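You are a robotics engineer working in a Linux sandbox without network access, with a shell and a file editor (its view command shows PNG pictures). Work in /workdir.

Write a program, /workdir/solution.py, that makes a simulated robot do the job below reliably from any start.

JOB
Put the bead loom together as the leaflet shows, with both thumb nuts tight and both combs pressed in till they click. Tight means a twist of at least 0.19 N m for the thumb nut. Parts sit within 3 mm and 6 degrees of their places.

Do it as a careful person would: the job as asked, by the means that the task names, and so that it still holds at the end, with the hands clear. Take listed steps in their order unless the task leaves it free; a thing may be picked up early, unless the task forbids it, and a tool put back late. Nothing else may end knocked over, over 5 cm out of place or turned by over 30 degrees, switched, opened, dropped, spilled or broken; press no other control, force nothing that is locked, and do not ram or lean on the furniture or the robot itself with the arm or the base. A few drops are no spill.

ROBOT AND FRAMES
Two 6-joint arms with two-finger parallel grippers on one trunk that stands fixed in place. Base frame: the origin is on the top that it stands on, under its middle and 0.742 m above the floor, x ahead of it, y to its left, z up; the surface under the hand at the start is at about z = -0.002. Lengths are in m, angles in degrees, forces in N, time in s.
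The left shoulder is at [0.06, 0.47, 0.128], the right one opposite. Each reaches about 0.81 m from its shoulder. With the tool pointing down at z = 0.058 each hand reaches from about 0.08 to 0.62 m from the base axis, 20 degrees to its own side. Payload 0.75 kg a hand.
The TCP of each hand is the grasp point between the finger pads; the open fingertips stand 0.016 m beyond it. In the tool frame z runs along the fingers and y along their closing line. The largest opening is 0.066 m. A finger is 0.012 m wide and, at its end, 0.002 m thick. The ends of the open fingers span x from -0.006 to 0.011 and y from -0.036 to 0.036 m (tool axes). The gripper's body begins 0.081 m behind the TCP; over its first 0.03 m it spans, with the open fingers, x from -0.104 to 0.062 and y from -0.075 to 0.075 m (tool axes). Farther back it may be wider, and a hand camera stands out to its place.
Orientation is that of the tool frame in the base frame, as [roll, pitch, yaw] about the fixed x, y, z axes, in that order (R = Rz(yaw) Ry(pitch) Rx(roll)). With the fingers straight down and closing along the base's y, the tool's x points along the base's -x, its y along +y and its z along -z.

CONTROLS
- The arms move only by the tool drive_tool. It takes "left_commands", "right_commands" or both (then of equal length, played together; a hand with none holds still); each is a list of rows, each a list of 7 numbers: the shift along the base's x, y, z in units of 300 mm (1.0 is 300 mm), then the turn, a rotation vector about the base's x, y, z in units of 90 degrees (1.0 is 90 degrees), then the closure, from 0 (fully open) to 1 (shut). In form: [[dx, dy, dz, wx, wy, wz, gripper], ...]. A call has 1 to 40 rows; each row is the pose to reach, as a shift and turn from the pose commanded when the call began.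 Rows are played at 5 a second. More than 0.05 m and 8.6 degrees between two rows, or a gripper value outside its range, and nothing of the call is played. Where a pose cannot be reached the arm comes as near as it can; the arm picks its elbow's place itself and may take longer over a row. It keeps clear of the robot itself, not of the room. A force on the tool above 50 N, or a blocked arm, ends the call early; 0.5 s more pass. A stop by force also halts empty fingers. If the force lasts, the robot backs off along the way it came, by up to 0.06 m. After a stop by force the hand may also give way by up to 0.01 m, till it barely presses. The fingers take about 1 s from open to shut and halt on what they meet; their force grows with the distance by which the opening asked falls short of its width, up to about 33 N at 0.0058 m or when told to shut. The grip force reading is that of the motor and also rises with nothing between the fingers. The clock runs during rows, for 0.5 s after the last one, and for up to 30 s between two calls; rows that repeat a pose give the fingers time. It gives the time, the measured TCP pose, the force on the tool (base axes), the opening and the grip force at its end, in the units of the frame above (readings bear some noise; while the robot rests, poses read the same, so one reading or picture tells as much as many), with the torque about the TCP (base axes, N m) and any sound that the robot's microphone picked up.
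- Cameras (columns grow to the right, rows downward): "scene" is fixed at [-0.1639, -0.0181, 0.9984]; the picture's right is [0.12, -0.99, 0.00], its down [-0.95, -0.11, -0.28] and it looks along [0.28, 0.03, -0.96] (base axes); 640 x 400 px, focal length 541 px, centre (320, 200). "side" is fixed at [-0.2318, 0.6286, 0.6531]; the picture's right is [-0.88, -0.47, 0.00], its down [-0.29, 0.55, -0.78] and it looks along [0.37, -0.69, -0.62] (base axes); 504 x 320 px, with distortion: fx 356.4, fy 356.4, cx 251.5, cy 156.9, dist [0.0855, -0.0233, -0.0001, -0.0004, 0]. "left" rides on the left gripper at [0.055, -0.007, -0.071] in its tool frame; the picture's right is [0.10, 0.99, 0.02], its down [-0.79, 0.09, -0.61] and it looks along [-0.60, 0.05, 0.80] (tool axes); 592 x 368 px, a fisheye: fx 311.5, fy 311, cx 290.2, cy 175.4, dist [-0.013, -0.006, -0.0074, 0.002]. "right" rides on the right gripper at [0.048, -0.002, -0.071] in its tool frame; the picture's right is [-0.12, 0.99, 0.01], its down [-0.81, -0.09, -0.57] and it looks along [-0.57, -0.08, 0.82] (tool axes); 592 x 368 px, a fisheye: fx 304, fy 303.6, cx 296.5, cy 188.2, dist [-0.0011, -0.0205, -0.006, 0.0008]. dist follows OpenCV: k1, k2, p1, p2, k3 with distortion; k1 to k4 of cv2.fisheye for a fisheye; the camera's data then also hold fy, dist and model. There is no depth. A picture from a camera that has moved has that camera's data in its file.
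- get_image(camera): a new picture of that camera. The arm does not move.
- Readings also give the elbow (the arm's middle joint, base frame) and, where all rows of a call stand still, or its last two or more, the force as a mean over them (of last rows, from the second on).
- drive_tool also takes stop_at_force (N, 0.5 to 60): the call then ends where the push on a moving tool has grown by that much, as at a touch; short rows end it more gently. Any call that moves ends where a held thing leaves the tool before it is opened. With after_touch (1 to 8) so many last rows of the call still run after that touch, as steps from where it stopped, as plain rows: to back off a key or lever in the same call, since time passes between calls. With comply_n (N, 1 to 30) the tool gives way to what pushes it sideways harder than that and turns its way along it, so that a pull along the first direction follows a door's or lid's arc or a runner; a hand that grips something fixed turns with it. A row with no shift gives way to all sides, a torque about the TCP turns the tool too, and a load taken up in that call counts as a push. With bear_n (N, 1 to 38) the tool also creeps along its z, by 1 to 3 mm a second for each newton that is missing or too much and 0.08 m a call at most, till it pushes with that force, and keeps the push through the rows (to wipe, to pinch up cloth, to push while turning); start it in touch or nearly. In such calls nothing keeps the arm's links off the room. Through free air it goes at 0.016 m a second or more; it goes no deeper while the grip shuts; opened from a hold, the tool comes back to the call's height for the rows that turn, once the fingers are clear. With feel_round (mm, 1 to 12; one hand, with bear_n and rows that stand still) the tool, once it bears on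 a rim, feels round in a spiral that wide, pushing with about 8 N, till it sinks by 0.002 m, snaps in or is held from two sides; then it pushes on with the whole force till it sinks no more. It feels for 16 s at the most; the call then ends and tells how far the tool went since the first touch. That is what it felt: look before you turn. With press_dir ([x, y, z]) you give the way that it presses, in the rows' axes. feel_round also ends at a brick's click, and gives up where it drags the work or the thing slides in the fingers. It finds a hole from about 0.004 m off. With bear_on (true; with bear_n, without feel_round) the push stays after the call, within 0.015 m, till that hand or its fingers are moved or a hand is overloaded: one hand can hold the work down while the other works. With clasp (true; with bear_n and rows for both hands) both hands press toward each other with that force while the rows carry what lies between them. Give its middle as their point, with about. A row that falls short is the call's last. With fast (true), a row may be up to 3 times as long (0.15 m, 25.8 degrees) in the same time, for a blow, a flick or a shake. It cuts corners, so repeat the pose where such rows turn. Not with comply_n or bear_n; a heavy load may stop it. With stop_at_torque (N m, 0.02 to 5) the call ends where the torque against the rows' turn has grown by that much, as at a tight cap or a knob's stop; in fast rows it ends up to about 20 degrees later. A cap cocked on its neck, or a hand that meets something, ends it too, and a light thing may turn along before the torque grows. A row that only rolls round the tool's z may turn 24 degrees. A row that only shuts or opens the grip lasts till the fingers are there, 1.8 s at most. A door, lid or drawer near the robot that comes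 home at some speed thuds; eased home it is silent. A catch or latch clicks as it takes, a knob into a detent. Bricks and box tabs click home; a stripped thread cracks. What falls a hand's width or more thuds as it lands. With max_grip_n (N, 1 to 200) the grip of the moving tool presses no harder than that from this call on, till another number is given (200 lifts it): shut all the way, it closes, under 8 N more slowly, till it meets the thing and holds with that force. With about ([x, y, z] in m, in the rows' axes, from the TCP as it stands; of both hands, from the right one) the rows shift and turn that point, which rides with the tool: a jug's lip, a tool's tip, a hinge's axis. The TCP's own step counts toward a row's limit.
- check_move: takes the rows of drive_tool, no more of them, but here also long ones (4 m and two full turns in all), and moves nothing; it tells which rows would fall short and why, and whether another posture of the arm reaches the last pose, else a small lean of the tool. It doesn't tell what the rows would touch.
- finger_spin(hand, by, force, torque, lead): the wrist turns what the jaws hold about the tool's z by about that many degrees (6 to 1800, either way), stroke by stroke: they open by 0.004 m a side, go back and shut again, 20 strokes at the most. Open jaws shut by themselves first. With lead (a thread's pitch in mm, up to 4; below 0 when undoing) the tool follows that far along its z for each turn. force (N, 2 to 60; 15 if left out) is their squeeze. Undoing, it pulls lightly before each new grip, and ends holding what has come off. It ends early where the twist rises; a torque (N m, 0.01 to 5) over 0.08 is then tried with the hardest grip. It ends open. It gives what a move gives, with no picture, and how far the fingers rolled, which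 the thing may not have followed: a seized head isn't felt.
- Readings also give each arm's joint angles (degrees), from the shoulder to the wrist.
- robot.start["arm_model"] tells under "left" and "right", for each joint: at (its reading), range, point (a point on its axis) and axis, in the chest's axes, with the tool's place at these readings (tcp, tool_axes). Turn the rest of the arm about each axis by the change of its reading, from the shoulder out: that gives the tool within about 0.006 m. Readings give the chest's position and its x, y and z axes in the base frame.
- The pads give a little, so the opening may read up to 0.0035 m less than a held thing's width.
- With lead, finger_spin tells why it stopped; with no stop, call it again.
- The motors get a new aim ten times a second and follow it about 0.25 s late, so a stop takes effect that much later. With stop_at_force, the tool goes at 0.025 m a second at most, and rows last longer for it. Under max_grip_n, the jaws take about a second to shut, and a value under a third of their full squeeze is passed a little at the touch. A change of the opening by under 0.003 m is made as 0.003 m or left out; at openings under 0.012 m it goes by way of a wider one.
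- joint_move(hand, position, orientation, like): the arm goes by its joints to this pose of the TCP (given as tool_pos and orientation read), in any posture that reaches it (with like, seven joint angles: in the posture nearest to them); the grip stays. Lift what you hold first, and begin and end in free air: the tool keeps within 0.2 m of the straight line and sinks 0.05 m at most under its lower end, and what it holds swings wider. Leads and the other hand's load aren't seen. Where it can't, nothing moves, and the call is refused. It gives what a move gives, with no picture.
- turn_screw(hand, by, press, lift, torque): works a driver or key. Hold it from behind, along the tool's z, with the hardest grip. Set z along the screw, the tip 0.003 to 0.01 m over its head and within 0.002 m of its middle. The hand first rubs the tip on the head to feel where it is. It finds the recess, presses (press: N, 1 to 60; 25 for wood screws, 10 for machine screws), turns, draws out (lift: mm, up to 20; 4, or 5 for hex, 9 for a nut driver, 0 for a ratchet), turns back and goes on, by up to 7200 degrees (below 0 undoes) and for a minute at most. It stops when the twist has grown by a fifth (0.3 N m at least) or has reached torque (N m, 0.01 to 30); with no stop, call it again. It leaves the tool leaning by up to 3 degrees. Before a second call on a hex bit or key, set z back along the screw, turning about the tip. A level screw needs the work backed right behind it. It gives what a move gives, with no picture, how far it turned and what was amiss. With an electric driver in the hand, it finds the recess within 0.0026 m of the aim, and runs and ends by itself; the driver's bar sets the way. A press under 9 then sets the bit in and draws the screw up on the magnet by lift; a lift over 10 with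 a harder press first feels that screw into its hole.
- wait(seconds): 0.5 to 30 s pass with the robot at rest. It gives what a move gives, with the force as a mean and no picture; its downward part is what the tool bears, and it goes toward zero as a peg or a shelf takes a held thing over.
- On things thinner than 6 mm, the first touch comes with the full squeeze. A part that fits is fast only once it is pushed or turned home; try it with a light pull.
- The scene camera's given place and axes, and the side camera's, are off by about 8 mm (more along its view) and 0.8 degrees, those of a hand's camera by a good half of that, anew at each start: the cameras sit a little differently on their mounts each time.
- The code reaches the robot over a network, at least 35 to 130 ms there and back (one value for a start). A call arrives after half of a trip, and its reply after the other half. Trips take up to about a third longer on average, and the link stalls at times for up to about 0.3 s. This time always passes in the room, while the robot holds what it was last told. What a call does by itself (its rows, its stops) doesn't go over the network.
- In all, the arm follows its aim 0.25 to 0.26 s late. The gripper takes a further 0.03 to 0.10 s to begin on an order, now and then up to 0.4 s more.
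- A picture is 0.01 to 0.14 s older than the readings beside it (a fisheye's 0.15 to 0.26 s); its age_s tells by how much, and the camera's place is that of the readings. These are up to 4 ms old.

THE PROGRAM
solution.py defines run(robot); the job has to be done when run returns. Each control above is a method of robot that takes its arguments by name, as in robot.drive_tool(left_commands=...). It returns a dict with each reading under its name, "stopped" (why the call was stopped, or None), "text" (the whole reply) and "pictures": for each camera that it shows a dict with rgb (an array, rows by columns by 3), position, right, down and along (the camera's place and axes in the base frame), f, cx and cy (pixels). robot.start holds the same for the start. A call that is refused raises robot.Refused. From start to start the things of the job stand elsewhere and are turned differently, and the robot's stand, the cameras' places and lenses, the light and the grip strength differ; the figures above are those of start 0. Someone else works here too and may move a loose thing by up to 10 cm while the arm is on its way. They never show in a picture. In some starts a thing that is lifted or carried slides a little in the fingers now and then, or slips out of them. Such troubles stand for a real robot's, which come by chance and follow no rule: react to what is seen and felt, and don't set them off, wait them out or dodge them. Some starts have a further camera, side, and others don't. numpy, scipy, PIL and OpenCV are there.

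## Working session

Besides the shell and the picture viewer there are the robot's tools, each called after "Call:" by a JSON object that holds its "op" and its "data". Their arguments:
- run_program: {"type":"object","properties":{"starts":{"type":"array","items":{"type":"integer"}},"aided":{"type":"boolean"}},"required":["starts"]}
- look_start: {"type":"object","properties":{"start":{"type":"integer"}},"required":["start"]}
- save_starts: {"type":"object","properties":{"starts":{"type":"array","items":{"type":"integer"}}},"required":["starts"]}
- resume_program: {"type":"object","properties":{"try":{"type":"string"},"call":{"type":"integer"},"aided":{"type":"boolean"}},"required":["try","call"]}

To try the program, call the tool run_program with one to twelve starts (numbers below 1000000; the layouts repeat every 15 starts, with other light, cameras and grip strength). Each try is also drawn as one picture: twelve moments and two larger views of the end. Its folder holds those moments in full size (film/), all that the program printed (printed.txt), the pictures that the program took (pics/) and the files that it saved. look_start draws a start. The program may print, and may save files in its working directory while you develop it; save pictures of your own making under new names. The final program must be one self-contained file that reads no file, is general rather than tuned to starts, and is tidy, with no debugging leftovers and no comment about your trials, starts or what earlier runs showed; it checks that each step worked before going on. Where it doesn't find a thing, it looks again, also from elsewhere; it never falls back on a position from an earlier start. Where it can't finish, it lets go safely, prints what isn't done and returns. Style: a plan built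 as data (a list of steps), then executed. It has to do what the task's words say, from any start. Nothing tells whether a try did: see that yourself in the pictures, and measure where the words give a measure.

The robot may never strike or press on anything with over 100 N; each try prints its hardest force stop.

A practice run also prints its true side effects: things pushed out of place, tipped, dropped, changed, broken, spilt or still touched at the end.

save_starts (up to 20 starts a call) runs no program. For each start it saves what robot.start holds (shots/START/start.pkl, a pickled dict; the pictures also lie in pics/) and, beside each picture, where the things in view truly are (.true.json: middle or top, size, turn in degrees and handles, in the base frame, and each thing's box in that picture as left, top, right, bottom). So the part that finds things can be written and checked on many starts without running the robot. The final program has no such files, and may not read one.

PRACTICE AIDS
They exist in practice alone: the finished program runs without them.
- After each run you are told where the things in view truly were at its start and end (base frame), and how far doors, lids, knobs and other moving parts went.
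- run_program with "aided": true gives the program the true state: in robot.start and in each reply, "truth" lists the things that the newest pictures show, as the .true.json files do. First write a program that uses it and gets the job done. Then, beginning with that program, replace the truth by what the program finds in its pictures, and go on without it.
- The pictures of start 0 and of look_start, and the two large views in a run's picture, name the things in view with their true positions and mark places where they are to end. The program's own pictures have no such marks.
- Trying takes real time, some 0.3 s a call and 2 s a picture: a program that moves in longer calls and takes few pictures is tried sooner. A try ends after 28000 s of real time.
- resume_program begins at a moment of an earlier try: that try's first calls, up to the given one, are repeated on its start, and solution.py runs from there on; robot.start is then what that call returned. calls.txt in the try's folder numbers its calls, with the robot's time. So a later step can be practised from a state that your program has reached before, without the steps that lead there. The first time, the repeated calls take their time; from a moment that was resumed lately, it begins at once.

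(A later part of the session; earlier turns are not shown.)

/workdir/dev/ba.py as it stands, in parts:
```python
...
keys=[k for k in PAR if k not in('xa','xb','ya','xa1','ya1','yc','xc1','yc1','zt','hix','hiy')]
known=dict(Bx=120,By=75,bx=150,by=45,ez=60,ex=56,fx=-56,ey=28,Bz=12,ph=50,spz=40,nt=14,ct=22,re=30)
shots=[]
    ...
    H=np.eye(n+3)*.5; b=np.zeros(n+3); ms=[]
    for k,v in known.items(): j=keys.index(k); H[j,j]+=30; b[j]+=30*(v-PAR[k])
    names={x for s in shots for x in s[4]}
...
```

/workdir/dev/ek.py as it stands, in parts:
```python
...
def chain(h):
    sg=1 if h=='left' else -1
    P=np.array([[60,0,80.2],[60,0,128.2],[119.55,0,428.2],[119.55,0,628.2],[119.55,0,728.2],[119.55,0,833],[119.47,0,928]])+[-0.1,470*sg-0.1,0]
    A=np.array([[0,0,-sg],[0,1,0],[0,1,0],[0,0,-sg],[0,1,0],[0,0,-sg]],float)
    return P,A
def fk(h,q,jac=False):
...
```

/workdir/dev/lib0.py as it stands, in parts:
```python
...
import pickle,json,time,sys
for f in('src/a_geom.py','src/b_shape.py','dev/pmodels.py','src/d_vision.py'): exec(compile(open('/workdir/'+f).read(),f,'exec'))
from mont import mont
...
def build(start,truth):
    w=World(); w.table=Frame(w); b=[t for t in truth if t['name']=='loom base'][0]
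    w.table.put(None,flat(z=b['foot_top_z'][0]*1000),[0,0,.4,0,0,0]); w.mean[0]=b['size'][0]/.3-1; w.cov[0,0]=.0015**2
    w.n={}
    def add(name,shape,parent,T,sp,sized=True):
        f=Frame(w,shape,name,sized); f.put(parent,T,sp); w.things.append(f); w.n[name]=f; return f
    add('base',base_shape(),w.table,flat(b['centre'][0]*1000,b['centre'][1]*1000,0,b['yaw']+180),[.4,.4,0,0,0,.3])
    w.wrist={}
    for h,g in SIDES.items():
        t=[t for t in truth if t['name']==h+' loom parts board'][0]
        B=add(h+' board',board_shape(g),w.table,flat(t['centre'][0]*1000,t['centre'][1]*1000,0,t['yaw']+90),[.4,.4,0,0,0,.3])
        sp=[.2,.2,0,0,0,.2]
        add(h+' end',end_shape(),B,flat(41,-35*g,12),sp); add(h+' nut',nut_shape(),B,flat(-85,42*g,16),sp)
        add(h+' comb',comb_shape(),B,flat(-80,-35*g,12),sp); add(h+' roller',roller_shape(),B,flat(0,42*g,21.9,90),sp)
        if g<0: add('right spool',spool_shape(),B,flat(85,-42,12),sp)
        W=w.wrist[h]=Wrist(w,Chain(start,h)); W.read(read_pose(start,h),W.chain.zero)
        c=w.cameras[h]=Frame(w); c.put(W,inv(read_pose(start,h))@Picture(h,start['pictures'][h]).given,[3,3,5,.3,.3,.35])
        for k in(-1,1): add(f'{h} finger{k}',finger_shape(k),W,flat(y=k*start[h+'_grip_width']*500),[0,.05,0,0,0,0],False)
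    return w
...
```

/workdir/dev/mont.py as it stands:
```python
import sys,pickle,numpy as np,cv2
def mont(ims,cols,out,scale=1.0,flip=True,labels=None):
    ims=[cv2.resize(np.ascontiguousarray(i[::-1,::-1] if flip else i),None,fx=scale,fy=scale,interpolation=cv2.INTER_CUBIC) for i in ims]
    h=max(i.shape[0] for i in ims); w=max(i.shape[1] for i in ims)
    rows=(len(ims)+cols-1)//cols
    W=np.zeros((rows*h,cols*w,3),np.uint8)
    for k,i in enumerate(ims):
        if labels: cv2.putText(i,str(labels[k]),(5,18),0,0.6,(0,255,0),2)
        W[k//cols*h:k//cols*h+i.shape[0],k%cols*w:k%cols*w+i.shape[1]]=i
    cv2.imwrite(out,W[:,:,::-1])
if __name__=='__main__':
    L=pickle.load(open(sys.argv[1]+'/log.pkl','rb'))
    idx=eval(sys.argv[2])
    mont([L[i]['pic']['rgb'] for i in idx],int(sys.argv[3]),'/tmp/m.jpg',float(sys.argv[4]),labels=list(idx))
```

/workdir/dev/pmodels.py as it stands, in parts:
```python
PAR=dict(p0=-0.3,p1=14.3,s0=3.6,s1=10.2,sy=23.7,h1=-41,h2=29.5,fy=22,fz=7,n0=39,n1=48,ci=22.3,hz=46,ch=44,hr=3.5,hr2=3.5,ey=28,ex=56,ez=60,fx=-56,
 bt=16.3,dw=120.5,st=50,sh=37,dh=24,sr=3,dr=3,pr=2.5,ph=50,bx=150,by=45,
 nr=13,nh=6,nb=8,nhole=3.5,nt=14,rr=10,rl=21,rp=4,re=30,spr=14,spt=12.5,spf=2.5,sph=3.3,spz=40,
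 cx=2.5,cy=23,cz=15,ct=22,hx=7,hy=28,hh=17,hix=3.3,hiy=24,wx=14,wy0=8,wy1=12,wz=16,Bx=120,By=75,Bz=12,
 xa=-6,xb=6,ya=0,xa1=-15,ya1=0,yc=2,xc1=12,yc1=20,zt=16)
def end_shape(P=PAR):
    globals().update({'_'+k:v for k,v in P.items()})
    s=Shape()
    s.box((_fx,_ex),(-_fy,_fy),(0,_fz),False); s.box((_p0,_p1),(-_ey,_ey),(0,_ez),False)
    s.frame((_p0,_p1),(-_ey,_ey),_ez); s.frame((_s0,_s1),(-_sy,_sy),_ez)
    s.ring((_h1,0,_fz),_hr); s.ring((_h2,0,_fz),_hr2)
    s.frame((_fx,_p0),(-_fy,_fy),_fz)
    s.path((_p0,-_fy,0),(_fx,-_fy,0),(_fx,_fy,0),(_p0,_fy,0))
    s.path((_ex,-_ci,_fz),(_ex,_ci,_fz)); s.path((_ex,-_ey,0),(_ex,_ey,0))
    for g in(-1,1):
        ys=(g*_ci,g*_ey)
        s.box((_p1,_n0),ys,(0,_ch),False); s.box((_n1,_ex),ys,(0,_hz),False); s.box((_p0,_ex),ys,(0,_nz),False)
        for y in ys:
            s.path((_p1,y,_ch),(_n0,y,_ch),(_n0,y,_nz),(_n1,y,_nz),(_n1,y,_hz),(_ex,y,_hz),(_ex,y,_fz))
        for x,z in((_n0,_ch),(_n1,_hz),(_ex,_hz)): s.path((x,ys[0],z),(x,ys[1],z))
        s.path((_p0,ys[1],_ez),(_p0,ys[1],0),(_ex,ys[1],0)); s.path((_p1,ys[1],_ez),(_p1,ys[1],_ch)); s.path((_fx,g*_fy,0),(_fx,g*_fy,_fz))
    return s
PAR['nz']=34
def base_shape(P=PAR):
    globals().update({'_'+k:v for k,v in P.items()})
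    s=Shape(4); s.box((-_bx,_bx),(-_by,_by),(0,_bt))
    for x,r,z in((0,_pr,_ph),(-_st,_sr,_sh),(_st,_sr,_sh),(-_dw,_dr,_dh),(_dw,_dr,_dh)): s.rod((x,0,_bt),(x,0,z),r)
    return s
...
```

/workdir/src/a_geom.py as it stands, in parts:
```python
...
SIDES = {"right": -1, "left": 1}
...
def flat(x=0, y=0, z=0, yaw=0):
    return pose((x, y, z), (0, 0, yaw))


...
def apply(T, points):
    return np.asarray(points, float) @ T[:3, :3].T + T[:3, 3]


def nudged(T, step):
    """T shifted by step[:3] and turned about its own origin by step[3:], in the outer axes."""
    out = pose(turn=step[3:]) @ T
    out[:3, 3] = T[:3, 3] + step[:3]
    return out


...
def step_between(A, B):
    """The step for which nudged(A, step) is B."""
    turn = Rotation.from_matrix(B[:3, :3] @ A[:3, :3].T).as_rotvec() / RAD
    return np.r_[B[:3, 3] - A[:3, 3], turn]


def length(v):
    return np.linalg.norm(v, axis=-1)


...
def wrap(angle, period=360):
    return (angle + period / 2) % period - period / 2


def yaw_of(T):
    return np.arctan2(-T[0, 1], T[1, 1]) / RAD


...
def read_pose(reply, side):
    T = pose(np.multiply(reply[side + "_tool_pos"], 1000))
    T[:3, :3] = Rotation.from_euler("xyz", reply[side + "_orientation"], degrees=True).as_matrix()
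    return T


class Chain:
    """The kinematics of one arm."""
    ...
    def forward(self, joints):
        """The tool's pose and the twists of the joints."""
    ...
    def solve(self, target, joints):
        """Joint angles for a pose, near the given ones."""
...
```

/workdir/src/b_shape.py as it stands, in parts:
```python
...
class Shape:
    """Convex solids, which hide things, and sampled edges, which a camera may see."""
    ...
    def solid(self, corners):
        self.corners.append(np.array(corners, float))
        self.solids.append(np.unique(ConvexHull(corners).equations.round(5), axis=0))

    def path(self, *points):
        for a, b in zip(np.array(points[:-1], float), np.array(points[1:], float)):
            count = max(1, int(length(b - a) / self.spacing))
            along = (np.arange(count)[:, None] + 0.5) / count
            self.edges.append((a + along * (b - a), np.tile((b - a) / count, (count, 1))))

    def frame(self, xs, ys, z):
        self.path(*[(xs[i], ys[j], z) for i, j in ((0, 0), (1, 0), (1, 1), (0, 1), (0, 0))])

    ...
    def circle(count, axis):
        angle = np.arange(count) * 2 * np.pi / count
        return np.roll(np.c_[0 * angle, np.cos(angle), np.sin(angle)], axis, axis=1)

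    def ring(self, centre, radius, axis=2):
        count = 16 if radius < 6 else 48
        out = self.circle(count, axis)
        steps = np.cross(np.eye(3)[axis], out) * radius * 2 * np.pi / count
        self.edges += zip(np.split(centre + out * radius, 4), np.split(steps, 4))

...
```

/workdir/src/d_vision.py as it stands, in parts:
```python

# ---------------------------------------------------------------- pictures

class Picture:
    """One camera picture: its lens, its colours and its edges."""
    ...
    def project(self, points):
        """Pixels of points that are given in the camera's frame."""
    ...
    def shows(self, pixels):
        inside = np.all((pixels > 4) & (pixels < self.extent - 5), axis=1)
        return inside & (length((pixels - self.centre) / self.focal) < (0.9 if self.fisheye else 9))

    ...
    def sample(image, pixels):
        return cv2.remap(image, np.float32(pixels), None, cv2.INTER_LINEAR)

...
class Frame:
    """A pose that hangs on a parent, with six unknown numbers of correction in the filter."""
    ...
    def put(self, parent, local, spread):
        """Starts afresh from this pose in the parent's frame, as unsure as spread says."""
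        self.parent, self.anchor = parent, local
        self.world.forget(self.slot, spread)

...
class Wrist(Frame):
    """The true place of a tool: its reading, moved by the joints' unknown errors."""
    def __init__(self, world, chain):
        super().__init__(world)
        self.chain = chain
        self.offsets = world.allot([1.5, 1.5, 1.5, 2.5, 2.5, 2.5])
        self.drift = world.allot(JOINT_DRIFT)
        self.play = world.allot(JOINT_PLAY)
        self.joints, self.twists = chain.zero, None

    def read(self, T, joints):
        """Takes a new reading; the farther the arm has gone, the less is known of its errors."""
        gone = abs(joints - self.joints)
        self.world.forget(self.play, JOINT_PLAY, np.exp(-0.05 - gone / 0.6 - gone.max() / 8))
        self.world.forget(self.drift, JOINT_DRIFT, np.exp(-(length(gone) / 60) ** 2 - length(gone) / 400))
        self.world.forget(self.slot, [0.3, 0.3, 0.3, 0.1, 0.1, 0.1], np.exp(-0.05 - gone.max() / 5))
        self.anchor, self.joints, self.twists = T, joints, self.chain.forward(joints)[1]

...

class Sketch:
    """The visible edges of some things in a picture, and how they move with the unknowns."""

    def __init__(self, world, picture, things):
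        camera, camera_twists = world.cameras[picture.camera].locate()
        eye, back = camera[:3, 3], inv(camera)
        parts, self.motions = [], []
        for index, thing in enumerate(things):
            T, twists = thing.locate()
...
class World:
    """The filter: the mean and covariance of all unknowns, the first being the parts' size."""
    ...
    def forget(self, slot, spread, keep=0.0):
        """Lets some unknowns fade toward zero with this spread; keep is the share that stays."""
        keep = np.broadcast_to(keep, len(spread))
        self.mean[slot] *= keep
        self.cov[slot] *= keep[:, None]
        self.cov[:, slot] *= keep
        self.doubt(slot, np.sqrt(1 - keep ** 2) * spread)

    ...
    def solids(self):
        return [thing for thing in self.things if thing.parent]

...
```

View /tmp/m.jpg

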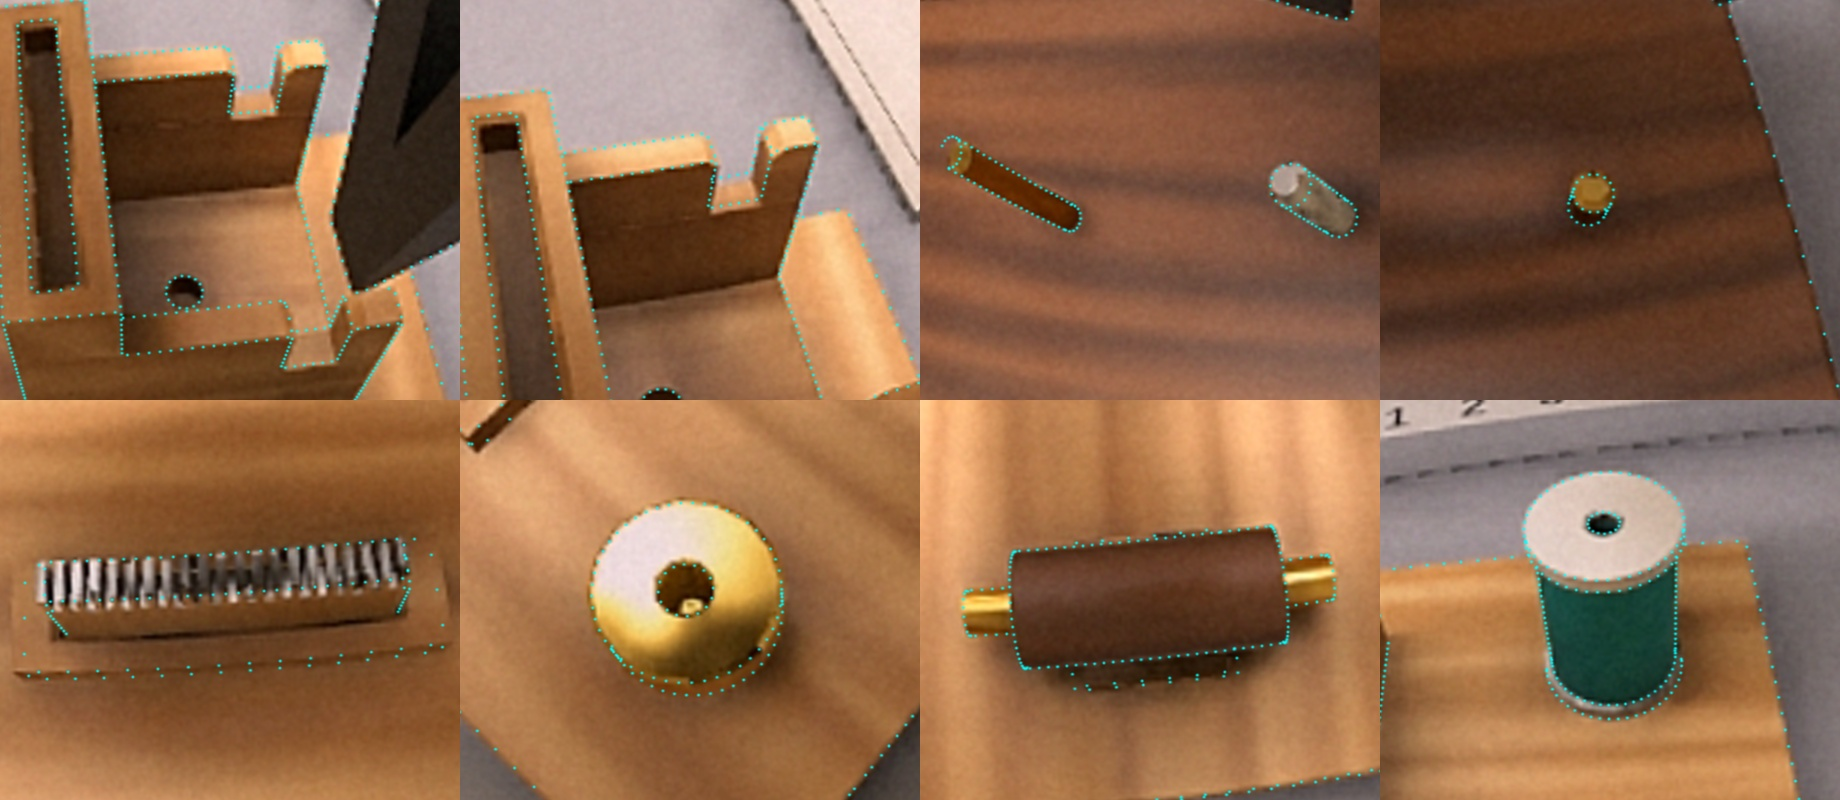

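```bash
cd /workdir; python3 - <<'E'
import json
P=json.load(open('dev/par.json')); P.update(bx=150,by=45,dw=120,st=50,s0=3.9,s1=10.1,fz=8,bt=17.7,sh=35.5,ph=49,hy=30,ch=46,hz=46); json.dump(P,open('dev/par.json','w'))
E
sed -i 's/w.cov\[0,0\]=.0015\*\*2/w.cov[0,0]=1e-10/' dev/lib0.py; sed -i 's/Bz=12,ph=50,/Bz=12,/; s/H\[j,j\]+=30; b\[j\]+=30/H[j,j]+=300; b[j]+=300/' dev/ba.py; python3 dev/ba.py | tail -2; python3 - <<'E'
import sys; sys.path.insert(0,'dev')
from lib0 import *
F=pickle.load(open('/tmp/fits.pkl','rb')); start=pickle.load(open('shots/0/start.pkl','rb'))
for h in SIDES:
    ch=Chain(start,h); last=None
    for run,i,hh,T,A,q,B in F:
        if hh!=h or run!='003_start0': continue
        q=ch.solve(A,q); d=ch.solve(T,q)-q
        print(h,i,d,np.sign((q-last).round(0)).astype(int) if last is not None else '',q.round(0)); last=q
E
```

```text
intr [ 0.67 -0.32 -0.13] [0.74 0.63]
p0=-0.87 p1=14.23 s0=3.07 s1=9.10 sy=24.06 h1=-41.04 h2=28.96 fy=21.85 fz=7.50 n0=39.26 n1=48.02 ci=22.08 hz=45.31 ch=45.51 hr=3.21 hr2=3.51 ey=27.93 ex=55.99 ez=59.86 fx=-56.00 bt=17.70 dw=121.08 st=50.59 sh=35.04 dh=24.65 sr=3.02 dr=2.78 pr=2.38 ph=46.47 bx=150.69 by=44.91 nr=12.24 nh=4.51 nb=7.73 nhole=3.63 nt=14.03 rr=9.83 rl=21.22 rp=3.85 re=30.01 spr=14.00 spt=12.68 spf=2.99 sph=2.80 spz=39.84 cx=2.29 cy=22.78 cz=16.58 ct=21.97 hx=8.01 hy=29.92 hh=17.98 wx=12.77 wy0=9.04 wy1=13.20 wz=16.40 Bx=119.76 By=74.73 Bz=11.73 nz=31.28 tx=2.57 ty=22.00
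right 6 [-0.03  0.29 -0.44 -0.25  0.14 -1.95]  [ 57.  -6. 109.   1.  78. -33.]
right 7 [-0.08  0.29 -0.32 -0.08  0.06 -2.16] [-1 -1  1  0 -1 -1] [ 50.  -8. 122.   1.  68. -41.]
right 8 [-0.08  0.28 -0.39 -0.25  0.09 -1.99] [ 1  1 -1  0 -1  1] [ 52.  -7. 121.   1.  67. -19.]
right 9 [-0.33  0.13 -0.21 -0.53 -0.09 -2.31] [ 0 -1  1  0 -1  1] [ 52. -21. 137.   0.  64.  31.]
right 10 [-0.27  0.22 -0.21 -0.58 -0.08 -2.13] [-1  1 -1  0  1  1] [ 40. -13. 128.   0.  65.  39.]
right 11 [-0.24  0.09 -0.34 -0.43  0.16 -2.2 ] [ 1 -1  1  1 -1 -1] [ 71. -28. 147.   1.  62.  11.]
right 12 [ 0.1   0.26 -0.51 -0.45  0.28 -1.89] [ 1  1 -1  0 -1 -1] [ 78. -13. 134.   1.  59. -12.]
right 13 [-0.2   0.05 -0.39 -0.21  0.16 -2.24] [ 0 -1 -1  0  1  0] [ 78. -16. 128.   0.  69. -12.]
right 14 [-0.62 -0.37  0.08 -0.37 -0.25 -2.7 ] [-1 -1 -1  0  1  1] [ 69. -21. 126.   0.  76.  39.]
right 15 [-0.1  -0.07 -0.19 -0.71  0.17 -2.04] [ 1  1 -1  0  1  1] [77.  6. 96. -0. 77. 76.]
right 16 [ 0.09 -0.38  0.37 -0.91 -0.21 -2.04] [ 1  1  1  0 -1  1] [ 78.  11. 105.  -0.  63.  77.]
right 17 [-0.2  -0.64  0.62 -0.47 -0.48 -2.35] [ 1  1 -1  0  1 -1] [79. 18. 96. -0. 66. 70.]
right 18 [ 0.45 -0.74  0.86 -1.16 -0.41 -1.9 ] [ 1  1 -1  0  1  1] [80. 26. 79. -0. 75. 90.]
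right 19 [ 0.25  0.   -0.2  -0.78 -0.34 -1.61] [-1 -1  1  1 -1 -1] [79. 20. 94.  0. 67. 19.]
right 20 [ 0.13 -0.16  0.08 -1.   -0.06 -1.94] [-1 -1  1 -1 -1  1] [ 77.   6. 114.  -0.  61.  77.]
right 21 [ 0.08 -0.3   0.23 -0.82 -0.15 -2.12] [ 0  1 -1  0  1  1] [ 78.  11. 105.  -0.  63.  77.]
right 22 [ 0.28 -0.35  0.34 -1.04 -0.25 -1.86] [-1  1 -1  0  1 -1] [ 75.  12. 104.  -0.  64.  74.]
right 23 [ 0.16 -0.45  0.45 -0.99 -0.31 -1.95] [1 0 0 0 0 1] [ 77.  12. 104.  -0.  64.  77.]
right 24 [ 0.04 -0.31  0.27 -0.85 -0.13 -2.18] [1 0 1 0 0 1] [ 80.  12. 105.  -0.  64.  80.]
right 25 [ 0.12 -0.34  0.28 -0.92 -0.19 -1.97] [-1  0  0  0  0 -1] [ 78.  12. 105.  -0.  64.  78.]
right 26 [ 0.13 -0.3   0.24 -0.94  0.   -1.94] [0 0 0 0 0 1] [ 78.  12. 105.  -0.  64.  93.]
right 27 [ 0.14 -0.37  0.35 -0.91 -0.22 -2.08] [ 0  0  0  0  0 -1] [ 78.  12. 105.  -0.  64.  78.]
right 28 [ 0.09 -0.17  0.08 -0.82 -0.06 -1.99] [ 0  0  0  0  0 -1] [ 78.  12. 105.  -0.  64.  63.]
right 29 [ 0.16 -0.35  0.33 -0.98 -0.21 -1.98] [0 0 0 0 0 1] [ 78.  12. 105.  -0.  64.  77.]
left 35 [-0.59 -1.5   1.51  5.17 -3.   -2.37]  [ 67. -11. 115.   0.  77. -23.]
left 36 [-0.44 -1.55  1.38  5.06 -2.65 -2.01] [-1 -1  1  0 -1 -1] [ 60. -15. 129.   0.  68. -30.]
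left 37 [-0.53 -1.31  1.2   4.95 -2.55 -2.11] [ 1  1 -1  0 -1  1] [ 62. -13. 128.   0.  66.  -8.]
left 38 [-0.05 -1.79  1.19  4.5  -2.13 -1.51] [ 1 -1  1  0 -1  1] [ 67. -28. 143.   0.  65.  46.]
left 39 [-0.98 -1.95  1.57  4.51 -2.45 -2.41] [-1  1 -1  0  0  1] [ 50. -22. 136.   0.  65.  49.]
left 40 [ 1.03 -1.16  0.61  4.57 -2.07 -0.39] [ 1 -1  1  0 -1 -1] [ 92. -30. 148.   0.  63.  32.]
left 41 [ 0.38 -0.81  0.8   4.71 -2.69 -1.15] [ 1  1 -1  0 -1 -1] [ 92. -14. 136.   0.  58.   2.]
left 42 [ 0.6  -0.87  0.9   4.48 -2.96 -0.84] [ 0 -1 -1  0  1  0] [ 92. -17. 129.   0.  69.   2.]
left 43 [ 0.41 -1.52  1.08  4.34 -2.43 -1.17] [-1 -1  0  0  1  1] [ 84. -24. 129.   0.  76.  54.]
left 44 [-0.5  -1.37  1.8   4.25 -3.1  -2.03] [-1  1 -1  0  1  1] [77.  7. 96.  0. 78. 76.]
left 45 [ 0.01 -1.68  2.59  3.42 -3.88 -1.7 ] [ 0  1  1  0 -1  1] [ 77.  12. 105.   0.  63.  77.]
left 46 [-0.56 -1.5   2.39  3.98 -3.77 -2.  ] [ 1  1 -1  0  1 -1] [79. 18. 96.  0. 66. 70.]
left 47 [-0.4  -1.8   2.96  4.1  -3.85 -2.52] [ 1  1 -1  0  1  1] [80. 27. 80.  0. 74. 90.]
left 48 [-0.14 -1.12  1.94  3.77 -4.07 -1.31] [-1 -1  1  0 -1 -1] [79. 20. 95.  0. 67. 19.]
left 49 [ 0.13 -1.23  1.71  3.79 -3.15 -1.3 ] [-1 -1  1  0 -1  1] [ 77.   7. 114.   0.  61.  76.]
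left 50 [-0.23 -1.7   2.61  3.74 -3.91 -1.89] [ 1  1 -1  0  1  1] [ 77.  12. 106.   0.  63.  77.]
left 51 [-0.13 -1.65  2.49  3.68 -3.75 -1.92] [-1  1 -1  0  0 -1] [ 75.  13. 104.   0.  64.  75.]
left 52 [-0.13 -1.62  2.56  3.64 -3.88 -1.76] [1 0 0 0 0 1] [ 77.  12. 105.   0.  64.  77.]
left 53 [ 0.36 -1.44  2.32  3.11 -3.7  -1.3 ] [1 0 1 0 0 1] [ 80.  12. 106.   0.  64.  80.]
left 54 [-0.3  -1.62  2.5   3.89 -3.8  -2.02] [-1  0  0  0  0 -1] [ 78.  12. 105.   0.  64.  77.]
left 55 [-0.17 -1.57  2.4   3.72 -3.6  -1.75] [0 0 0 0 0 1] [ 78.  13. 105.  -0.  64.  92.]
left 56 [-0.09 -1.62  2.48  3.58 -3.76 -1.7 ] [ 0  0  0  0  0 -1] [ 77.  12. 105.   0.  64.  78.]
left 57 [-0.08 -1.48  2.27  3.64 -3.69 -1.75] [ 0  0  0  0  0 -1] [ 77.  12. 105.   0.  64.  62.]
left 58 [-0.16 -1.62  2.48  3.63 -3.78 -1.76] [0 0 0 0 0 1] [ 78.  12. 105.   0.  64.  77.]
```

```bash
cd /workdir; python3 - <<'E'
s=open('dev/pmodels.py').read()
s=s.replace("s.frame((_s0,_s1),(-_sy,_sy),_ez)","s.frame((_s0,_s1),(-_sy,_sy),_sz)").replace("s.box((_p0,_p1),(-_ey,_ey),(0,_ez),False)","s.box((_p0,_p1),(-_ey,_ey),(0,min(_sz,_ez)),False)").replace("PAR['nz']=34","PAR['nz']=34; PAR['sz']=59; PAR['pb']=18").replace("s.rod((x,0,_bt),(x,0,z),r)","s.rod((x,0,_pb),(x,0,z),r)")
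open('dev/pmodels.py','w').write(s)
s=open('dev/ba.py').read()
s=s.replace("bx=150,by=45,","dw=120,st=50,h1=-41,h2=29,").replace("ez=60,ex=56,fx=-56,ey=28,","")
open('dev/ba.py','w').write(s)
E
python3 dev/ba.py | tail -2; python3 - <<'E'
import sys; sys.path.insert(0,'dev')
from ek import *
np.set_printoptions(suppress=True,linewidth=200,precision=2)
for run in('003_start0','003_start15'):
    s=pickle.load(open(f'runs/{run}/steps.pkl','rb'))
    E=[];T=[]
    for a in s:
        p,R,J=fk('right',a[1],True); J=J.copy(); J[:3]*=180/np.pi/1000
        T.append(-J.T@np.r_[a[2],a[3]]); E.append(np.radians(a[0]-a[1]))
    E=np.array(E);T=np.array(T)
    for j in range(6): print(j,np.polyfit(E[:,j],T[:,j],1),round(np.corrcoef(E[:,j],T[:,j])[0,1],2),T[:,j].min().round(2),T[:,j].max().round(2))
E
```

```text
intr [ 0.38  0.26 -0.15] [0.76 0.6 ]
p0=-0.84 p1=14.28 s0=3.19 s1=9.21 sy=24.07 h1=-41.01 h2=29.00 fy=21.87 fz=7.49 n0=39.33 n1=48.08 ci=22.10 hz=45.29 ch=45.45 hr=3.21 hr2=3.52 ey=27.95 ex=56.03 ez=59.84 fx=-55.97 bt=17.32 dw=120.55 st=50.20 sh=35.76 dh=24.87 sr=3.02 dr=2.86 pr=2.38 ph=47.17 bx=150.57 by=45.03 nr=12.19 nh=4.48 nb=7.69 nhole=3.64 nt=14.04 rr=9.83 rl=21.21 rp=3.84 re=30.00 spr=13.99 spt=12.68 spf=3.01 sph=2.80 spz=39.86 cx=2.31 cy=22.68 cz=16.49 ct=22.00 hx=8.02 hy=29.94 hh=17.99 wx=11.84 wy0=9.26 wy1=13.25 wz=16.70 Bx=119.75 By=74.76 Bz=11.67 nz=31.24 sz=59.60 pb=18.70 tx=2.57 ty=21.97
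0 [41.11  0.03] 0.45 -0.66 0.65
1 [-17.14   0.04] -0.33 -1.62 1.15
2 [306.64  -0.57] 0.89 -3.54 3.74
3 [35.66 -0.11] 0.65 -0.4 0.41
4 [-176.22   -2.74] -0.66 -1.97 2.45
5 [4.59 0.01] 0.5 -0.06 0.07
0 [50.28  0.08] 0.52 -0.9 0.6
1 [-12.62  -0.23] -0.28 -1.65 1.3
2 [287.29  -0.32] 0.84 -3.51 3.61
3 [25.75 -0.13] 0.48 -0.36 0.39
4 [-113.4    -1.52] -0.5 -1.89 2.22
5 [4.45 0.02] 0.45 -0.1 0.06
```

```bash
cd /workdir; cat > src/c_models.py <<'E'


# ---------------------------------------------------------------- the kit, at nominal size

DOWN = pose(turn=(0, 180, 0))
FINGERTIP = 16
FULL_OPENING = 66
BASE_TOP, BOARD_TOP, FOOT_TOP, POST_TOP = 17.8, 11.8, 7.6, 59.9
STUD, STUD_TOP, DOWEL, END_MIDDLE, SLOT = 50, 35.8, 120, 91, 6.3


def base_shape():
    shape = Shape(4)
    shape.box((-149.9, 149.9), (-44.85, 44.85), (0, BASE_TOP - 0.5))
    shape.rod((0, 0, BASE_TOP), (0, 0, 46.6), 2.4)
    for sign in (-1, 1):
        shape.rod((sign * STUD, 0, BASE_TOP), (sign * STUD, 0, STUD_TOP - 0.6), 3)
        shape.rod((sign * DOWEL, 0, BASE_TOP), (sign * DOWEL, 0, 24.6), 2.85)
    return shape


def board_shape(sign):
    shape = Shape(4)
    shape.box((-119.8, 119.8), (-74.8, 74.8), (0, BOARD_TOP))
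    shape.box((-88, -72), (-65 * sign, -5 * sign), (BOARD_TOP, 18))
    for side in (-1, 1):
        shape.box((-12, 12), (42 * sign + 9.3 * side, 42 * sign + 13.3 * side), (BOARD_TOP, 16.7))
    return shape


def end_shape():
    shape = Shape()
    front, back, cheek, notch = -0.8, 14.3, 45.4, 31.3
    shape.box((-56, 56), (-21.9, 21.9), (0, FOOT_TOP), edges=False)
    shape.box((front, back), (-28, 28), (0, POST_TOP), edges=False)
    shape.frame((front, back), (-28, 28), POST_TOP)
    shape.frame((SLOT - 3.05, SLOT + 3), (-24.05, 24.05), POST_TOP)
    shape.frame((-56, front), (-21.9, 21.9), FOOT_TOP)
    shape.ring((STUD - END_MIDDLE, 0, FOOT_TOP), 3.25)
    shape.ring((DOWEL - END_MIDDLE, 0, FOOT_TOP), 3.5)
    shape.path((front, -21.9, 0), (-56, -21.9, 0), (-56, 21.9, 0), (front, 21.9, 0))
    shape.path((back, -22, FOOT_TOP), (56, -22, FOOT_TOP), (56, 22, FOOT_TOP), (back, 22, FOOT_TOP))
    shape.path((56, -28, 0), (56, 28, 0))
    for sign in (-1, 1):
        inner, outer = 22.1 * sign, 28 * sign
        for xs, top in (((back, 39.3), cheek), ((39.3, 48.1), notch), ((48.1, 56), cheek)):
            shape.box(xs, (inner, outer), (0, top), edges=False)
        for y in (inner, outer):
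            shape.path((back, y, cheek), (39.3, y, cheek), (39.3, y, notch), (48.1, y, notch),
                       (48.1, y, cheek), (56, y, cheek), (56, y, FOOT_TOP))
        for x in (39.3, 48.1, 56):
            shape.path((x, inner, cheek), (x, outer, cheek))
        shape.path((front, outer, POST_TOP), (front, outer, 0), (56, outer, 0))
        shape.path((back, outer, POST_TOP), (back, outer, cheek))
        shape.path((-56, 21.9 * sign, 0), (-56, 21.9 * sign, FOOT_TOP))
    return shape


def nut_shape():
    shape = Shape()
    shape.rod((0, 0, 4.5), (0, 0, 14), 12.3)
    shape.rod((0, 0, 0), (0, 0, 4.5), 7.7)
    for z in (0, 14):
        shape.ring((0, 0, z), 3.6)
    return shape


def comb_shape():
    shape = Shape()
    shape.box((-2.4, 2.4), (-22.8, 22.8), (0, 16.5))
    shape.box((-2.5, 2.5), (-22, 22), (16.5, 22), edges=False)
    shape.frame((-2.5, 2.5), (-22, 22), 22)
    return shape


def roller_shape():
    shape = Shape()
    shape.rod((0, -21.2, 0), (0, 21.2, 0), 9.85)
    for sign in (-1, 1):
        shape.rod((0, 21.2 * sign, 0), (0, 30 * sign, 0), 3.85, rims=(False, True))
    return shape


def spool_shape():
    shape = Shape()
    shape.rod((0, 0, 3), (0, 0, 36.9), 12.7)
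    for face, inner in ((0, 3), (39.9, 36.9)):
        shape.rod((0, 0, face), (0, 0, inner), 14)
        shape.ring((0, 0, face), 2.85)
    return shape


def finger_shape(sign):
    """One finger in the tool's axes, its gripping face at y = 0."""
    shape, mirror = Shape(), np.array([1, sign, 1])
    tip = [(0.2, 0, FINGERTIP), (10.2, 0, FINGERTIP), (10.2, 1.35, FINGERTIP), (0.2, 1.35, FINGERTIP)]
    shape.path(*mirror * [(-12.3, 3.44, -18.6), *tip[:3], (15.8, 12, -10.6)])
    shape.solid(mirror * (tip + list(itertools.product((-25, 25), (7, 29.3), [-54]))))
    knuckle = ((6, -36), (30, -36), (42, -48), (42, -70), (6, -70))
    shape.solid(mirror * [(x, y, z) for x in (-5, 24) for y, z in knuckle])
    return shape


class Kind:
    """What is known of one kind of part.

    home gives its pose on the left parts board; grip is the point between the fingertips and
    width the part's width there; entry is how far it goes down from first touch to its seat.
    """

    def __init__(self, shape, home, grip, width, entry, period):
        self.shape, self.home, self.grip, self.width, self.entry, self.period = shape, home, grip, width, entry, period


KINDS = {
    "end": Kind(end_shape(), (41, -35, BOARD_TOP, 0), (6.7, 0, 40), 15, 18, 360),
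    "nut": Kind(nut_shape(), (-85, 42, 16, 0), (0, 0, 4), 25, 10, 0),
    "comb": Kind(comb_shape(), (-80, -35, BOARD_TOP, 0), (0, 0, 14), 5, 12, 180),
    "roller": Kind(roller_shape(), (0, 42, 21.8, 90), (0, 0, -5), 20, 14, 180),
    "spool": Kind(spool_shape(), (85, 42, BOARD_TOP, 0), (0, 0, 20), 27, 32, 0),
}

JOINT_DRIFT = np.array([0.3, 0.5, 0.6, 0.5, 0.6, 0.4])
JOINT_PLAY = np.array([0.15, 0.1, 0.1, 0.2, 0.2, 0.2])
JOINT_STICK = np.array([0.12, 0.85, 0.45, 0.15, 0.2, 0.15])
JOINT_SAG = np.array([0, 0.1, 0, 0, 0.6, 0])
E
python3 - <<'E'
s=open('src/d_vision.py').read()
a=s.index('        self.anchor, self.joints, self.twists = T'); b=s.index('class Sketch')
s=s[:a]+'''        self.joints = joints

    @property
    def errors(self):
        return sum(self.world.mean[slot] for slot in (self.offsets, self.drift, self.play))

    def locate(self):
        joints = self.joints + self.errors
        if not np.array_equal(joints, self.solved):
            self.solved, (self.anchor, self.twists) = joints, self.chain.forward(joints)
        T, twists = super().locate()
        for slot in (self.offsets, self.drift, self.play):
            twists[:, slot] = self.twists
        return T, twists

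    def joints_for(self, T, near):
        """The joint readings at which the tool truly has this pose."""
        return self.chain.solve(nudged(T, -self.world.mean[self.slot]), near + self.errors) - self.errors


'''+s[b:]
s=s.replace("self.joints, self.twists = chain.zero, None","self.joints, self.solved, self.twists = chain.zero, None, None").replace("def read(self, T, joints)","def read(self, joints)")
open('src/d_vision.py','w').write(s)
E
cat > src/e_arm.py <<'E'


# ---------------------------------------------------------------- moving

class Trouble(Exception):
    """A step did not work out."""


class Arm:
    """One arm, moved in true coordinates with its joints' friction and sag allowed for."""

    def __init__(self, bench, side):
        world, start = bench.world, bench.robot.start
        self.bench, self.side, self.sign = bench, side, SIDES[side]
        self.chain = Chain(start, side)
        self.wrist = Wrist(world, self.chain)
        self.order = read_pose(start, side)
        self.opening = FULL_OPENING
        self.lag, self.wound = np.zeros(6), np.zeros(6)
        self.width, self.force = FULL_OPENING, np.zeros(3)
        world.cameras[side] = Frame(world)
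        mount = inv(self.order) @ Picture(side, start["pictures"][side]).given
        world.cameras[side].put(self.wrist, mount, [3.5, 3, 5, 0.3, 0.3, 0.35])
        self.fingers = [Frame(world, finger_shape(sign), "finger") for sign in (-1, 1)]
        world.things += self.fingers

    @property
    def pose(self):
        return self.wrist.pose

    def note(self, reply):
        rough = np.array(reply[self.side + "_joint angles"])[self.chain.used]
        self.wrist.read(self.chain.solve(read_pose(reply, self.side), rough))
        self.width = reply[self.side + "_grip_width"] * 1000
        self.force = np.array(reply[self.side + "_contact_force"])
        for sign, finger in zip((-1, 1), self.fingers):
            finger.put(self.wrist, flat(y=sign * self.width / 2), [0, 0.05, 0, 0, 0, 0])

    def resume(self):
        """Takes up again from where a stop or a built-in routine has left the arm."""
        self.wound = np.zeros(6)
        self.lag = -JOINT_SAG
        self.order = self.chain.forward(self.wrist.joints + self.lag)[0]

    def play(self, orders, **options):
        """Sends these poses as rows, adding rows where two lie too far apart."""
        rows = []
        for a, b in zip([self.order] + orders, orders):
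            step = step_between(a, b)
            count = int(max(length(step[:3]) / 48, length(step[3:]) / 8.3)) + 1
            rows += [nudged(a, step * (i + 1) / count) for i in range(count)]
        closure = float(np.clip(1 - self.opening / FULL_OPENING, 0, 1))
        while rows:
            steps = [step_between(self.order, row) for row in rows[:40]]
            steps = list(itertools.takewhile(lambda step: length(step[3:]) < 165, steps))
            commands = [(step / np.repeat([300, 90], 3)).tolist() + [closure] for step in steps]
            reply = self.bench.call("drive_tool", **{self.side + "_commands": commands}, **options)
            self.order, rows = rows[len(steps) - 1], rows[len(steps):]
            if reply["stopped"]:
                self.resume()
                break
        return reply

    def go(self, *goals, pace=30, rest=1, free=True, **options):
        """Moves along straight lines at pace mm a row; a free move also learns the arm's lag."""
        here, joints, orders = self.pose, self.wrist.joints, []
        for goal in goals:
            step = step_between(here, goal)
            count = int(max(length(step[:3]) / pace, length(step[3:]) / 7)) + 1
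            for i in range(count):
                before, joints = joints, self.wrist.joints_for(nudged(here, step * (i + 1) / count), joints)
                self.wound = np.clip(self.wound + 8 * (joints - before), -JOINT_STICK, JOINT_STICK)
                orders.append(self.chain.forward(joints + self.lag + self.wound)[0])
            here = goal
        reply = self.play(orders + orders[-1:] * rest, **options)
        if free and not reply["stopped"]:
            self.lag = self.lag + 0.7 * (joints - self.wrist.joints)
        return reply

    def grip(self, opening, **options):
        self.opening = opening
        return self.play([self.order] * 2, **options)
E
cat > src/f_bench.py <<'E'


# ---------------------------------------------------------------- finding things

class Bench:
    """The robot, its cameras and the things in front of it."""

    def __init__(self, robot):
        self.robot, self.world = robot, World()
        self.arms = {side: Arm(self, side) for side in SIDES}
        for arm in self.arms.values():
            arm.note(robot.start)
        self.table = Frame(self.world)
        self.table.put(None, flat(z=-3), [0, 0, 5, 0, 0, 0])
        self.base = self.add("base", base_shape())
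        self.boards = {side: self.add(side + " board", board_shape(sign)) for side, sign in SIDES.items()}
        self.parts = {}
        for side, kind in itertools.product(SIDES, KINDS):
            if kind != "spool" or side == "right":
                part = self.parts[side, kind] = self.add(f"{side} {kind}", KINDS[kind].shape)
                part.kind = KINDS[kind]

    def add(self, name, shape):
        self.world.things.append(Frame(self.world, shape, name, sized=True))
        return self.world.things[-1]

    def call(self, control, **arguments):
        reply = getattr(self.robot, control)(**arguments)
        for arm in self.arms.values():
            arm.note(reply)
        return reply

    def picture(self, camera):
        return Picture(camera, self.robot.get_image(camera=camera)["pictures"][camera])

    def family(self, root):
        """A thing and all that rests on it."""
        return [root] + [t for child in self.world.things if child.parent is root for t in self.family(child)]

    def wood_map(self, picture):
        """A plan of the table: 1 where the picture shows wood, -1 where table, 0 where neither."""
        points = np.c_[GRID.reshape(-1, 2), np.full(GRID[..., 0].size, self.table.pose[2, 3] + 14)]
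        pixels = picture.project(apply(inv(self.world.cameras[picture.camera].pose), points))
        shown = picture.shows(pixels).reshape(GRID.shape[:2])
        colour = np.log(picture.sample(cv2.GaussianBlur(picture.rgb, (0, 0), 1), pixels.reshape(GRID.shape)) + 12)
        light, warmth = colour.mean(2), colour[..., 0] - colour[..., 2]
        middle = shown & (abs(GRID[..., 0] - 150) < 170) & (abs(GRID[..., 1]) < 350)
        bare = middle & (light > np.percentile(light[middle], 60))
        bare &= warmth <= np.median(warmth[bare])
        wood = np.clip((warmth - np.median(warmth[bare]) - 0.25) / 0.1, -1, 1)
        return np.float32(wood * shown * ((wood > 0) | (light > np.median(light[bare]) - 0.45)))

    @staticmethod
    def slab_on(plan, half, yaws, region):
        """The best place and turn of a wooden slab with these half sides, and how well it fits."""
        span = np.arange(-70, 71) * CELL
        xs, ys = np.meshgrid(span, span, indexing="ij")
        best = (-np.inf, None)
        for yaw in yaws:
            c, s = np.cos(yaw * RAD), np.sin(yaw * RAD)
            out = np.maximum(abs(c * xs + s * ys) - half[0], abs(c * ys - s * xs) - half[1])
            kernel = np.clip(-out / CELL, -1, 1) * np.where(out < -15, 0.5, out < 12)
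            scores = np.where(region, cv2.filter2D(plan, -1, kernel / abs(kernel).sum(), borderType=0), -1)
            cell = np.unravel_index(scores.argmax(), scores.shape)
            if scores[cell] > best[0]:
                best = (scores[cell], flat(*GRID[cell], 0, yaw))
        return best

    def survey(self):
        """Finds the boards and the base in the fixed cameras' pictures."""
        world, start = self.world, self.robot.start
        pictures = [Picture(name, start["pictures"][name]) for name in ("scene",) if name in start["pictures"]]
        for picture in pictures:
            world.cameras[picture.camera] = Frame(world)
            world.cameras[picture.camera].put(None, picture.given, [6, 6, 10, 0.5, 0.5, 0.5])
        plan = self.wood_map(pictures[0])
        ahead = abs(GRID[..., 0] - 170) < 130
        found = []
        for size in np.arange(0.88, 1.13, 0.04):
            boards = {side: self.slab_on(plan, size * np.array([120, 75]), range(-30, 31, 3),
                                         ahead & (abs(GRID[..., 1] - 280 * sign) < 110)) for side, sign in SIDES.items()}
            found.append((sum(score for score, _ in boards.values()), size, boards))
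        _, size, boards = max(found, key=lambda entry: entry[0])
        world.forget(slice(0, 1), [0.03])
        world.mean[0] = size - 1
        for side, (_, place) in boards.items():
            self.boards[side].put(self.table, place, [15, 15, 0, 0, 0, 3])
            local = apply(inv(place), np.dstack([GRID, 0 * plan]))
            plan[(abs(local[..., 0]) < 124 * size) & (abs(local[..., 1]) < 79 * size)] = -0.5
        score, place = self.slab_on(plan, size * np.array([150, 45]), range(40, 141, 2), ahead & (abs(GRID[..., 1]) < 150))
        self.base.put(self.table, place, [15, 15, 0, 0, 0, 4])
        for (side, _), part in self.parts.items():
            x, y, z, yaw = part.kind.home
            part.put(self.boards[side], flat(x, y * SIDES[side], z, yaw), [0.3, 0.3, 0, 0, 0, 0.3])
        for picture in pictures:
            for root in (*self.boards.values(), self.base):
                world.fit(picture, self.family(root))
        for side, arm in self.arms.items():
            world.fit(Picture(side, start["pictures"][side]), arm.fingers)


CELL = 2.5
GRID = np.dstack(np.meshgrid(np.arange(-100, 450, CELL), np.arange(-500, 500, CELL), indexing="ij"))
E
cat > dev/lib.py <<'E'
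import os; os.environ['OMP_NUM_THREADS']='1'; os.environ['OPENBLAS_NUM_THREADS']='1'
import pickle,json,time,sys,glob
for f in sorted(glob.glob('/workdir/src/*.py')): exec(compile(open(f).read(),f,'exec'))
from mont import mont
np.set_printoptions(suppress=True,linewidth=200,precision=2)
class Fake:
    def __init__(s,i): s.start=pickle.load(open(f'/workdir/shots/{i}/start.pkl','rb'))
def draw(w,pic,things=None,z=2,col=(0,255,255),im=None):
    if im is None: im=cv2.resize(pic.rgb.astype(np.uint8),None,fx=z,fy=z,interpolation=cv2.INTER_CUBIC)
    sk=Sketch(w,pic,things or w.solids())
    for p in (sk.pixels+.5)*z-.5: cv2.circle(im,(int(p[0]*16),int(p[1]*16)),10,col,-1,cv2.LINE_AA,4)
    return im
E
cat > dev/t2.py <<'E'
from lib import *
of=World.fit; ms=[]
def fit(self,*a,**k):
    r=of(self,*a,**k); ms.append(r[0]); return r
World.fit=fit
for i in sorted(int(x) for x in os.listdir('shots')):
    t=time.time(); ms.clear(); b=Bench(Fake(i)); b.survey()
    T={t['name']:t for t in json.load(open(f'shots/{i}/pics/000_scene.true.json'))['things']}
    out=[]
    for f,n,o in((b.base,'loom base',180),(b.boards['left'],'left loom parts board',90),(b.boards['right'],'right loom parts board',90)):
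        out.append(np.r_[f.pose[:2,3]-np.array(T[n]['centre'][:2])*1000,wrap(yaw_of(f.pose)-T[n]['yaw']-o)].round().astype(int))
    print(i,*out,round(b.world.size/(T['loom base']['size'][0]/.3),3),np.array(ms),round(time.time()-t,1))
E
python3 dev/t2.py
```

```text
0 [-1  8  0] [-4  6  0] [ 0 10  1] 0.988 [0.68 0.66 0.63 0.87 0.88] 2.3
1 [-7  9  0] [-9 11  0] [-7  6  0] 1.008 [0.7  0.71 0.77 0.87 0.85] 2.2
2 [-11  16   0] [-11  14   0] [-10  19   0] 0.985 [0.69 0.7  0.63 0.84 0.86] 2.1
3 [-13  -7   0] [-11 -10  -1] [-17  -4  -1] 0.989 [0.67 0.7  0.79 0.87 0.85] 2.2
4 [ 5 -1  0] [ 5 -3  0] [ 3 -1  0] 0.99 [0.71 0.7  0.76 0.85 0.86] 2.2
5 [ 4 12  0] [ 2 13  0] [ 3 13  0] 0.998 [0.72 0.75 0.77 0.87 0.86] 2.0
6 [-7 -3  0] [-11  -2   0] [-7 -3  0] 1.002 [0.74 0.75 0.77 0.86 0.85] 2.0
7 [-10   3   1] [-15   4   1] [-8  2  1] 0.997 [0.66 0.67 0.74 0.9  0.76] 2.1
8 [-1 12  1] [-5 12  1] [-1 11  1] 0.997 [0.62 0.7  0.55 0.86 0.85] 2.1
9 [-5  1  0] [-9  3  1] [-5 -2  0] 1.009 [0.7  0.72 0.82 0.86 0.86] 2.1
10 [ 7 10  0] [6 8 0] [10 12  0] 0.985 [0.67 0.68 0.7  0.87 0.88] 2.2
11 [-5  0  1] [-8 -2  1] [-1  2  1] 0.991 [0.73 0.7  0.68 0.89 0.86] 2.2
12 [-11 -16   1] [-12 -14   0] [-12 -17   0] 1.002 [0.69 0.67 0.62 0.81 0.82] 2.4
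13 [-1  7  0] [-1  5  0] [-2  8  0] 0.989 [0.71 0.69 0.81 0.83 0.84] 2.3
14 [ 2 -4 -1] [ 8 -5 -1] [-5 -2 -1] 0.989 [0.67 0.67 0.82 0.83 0.86] 2.2
```

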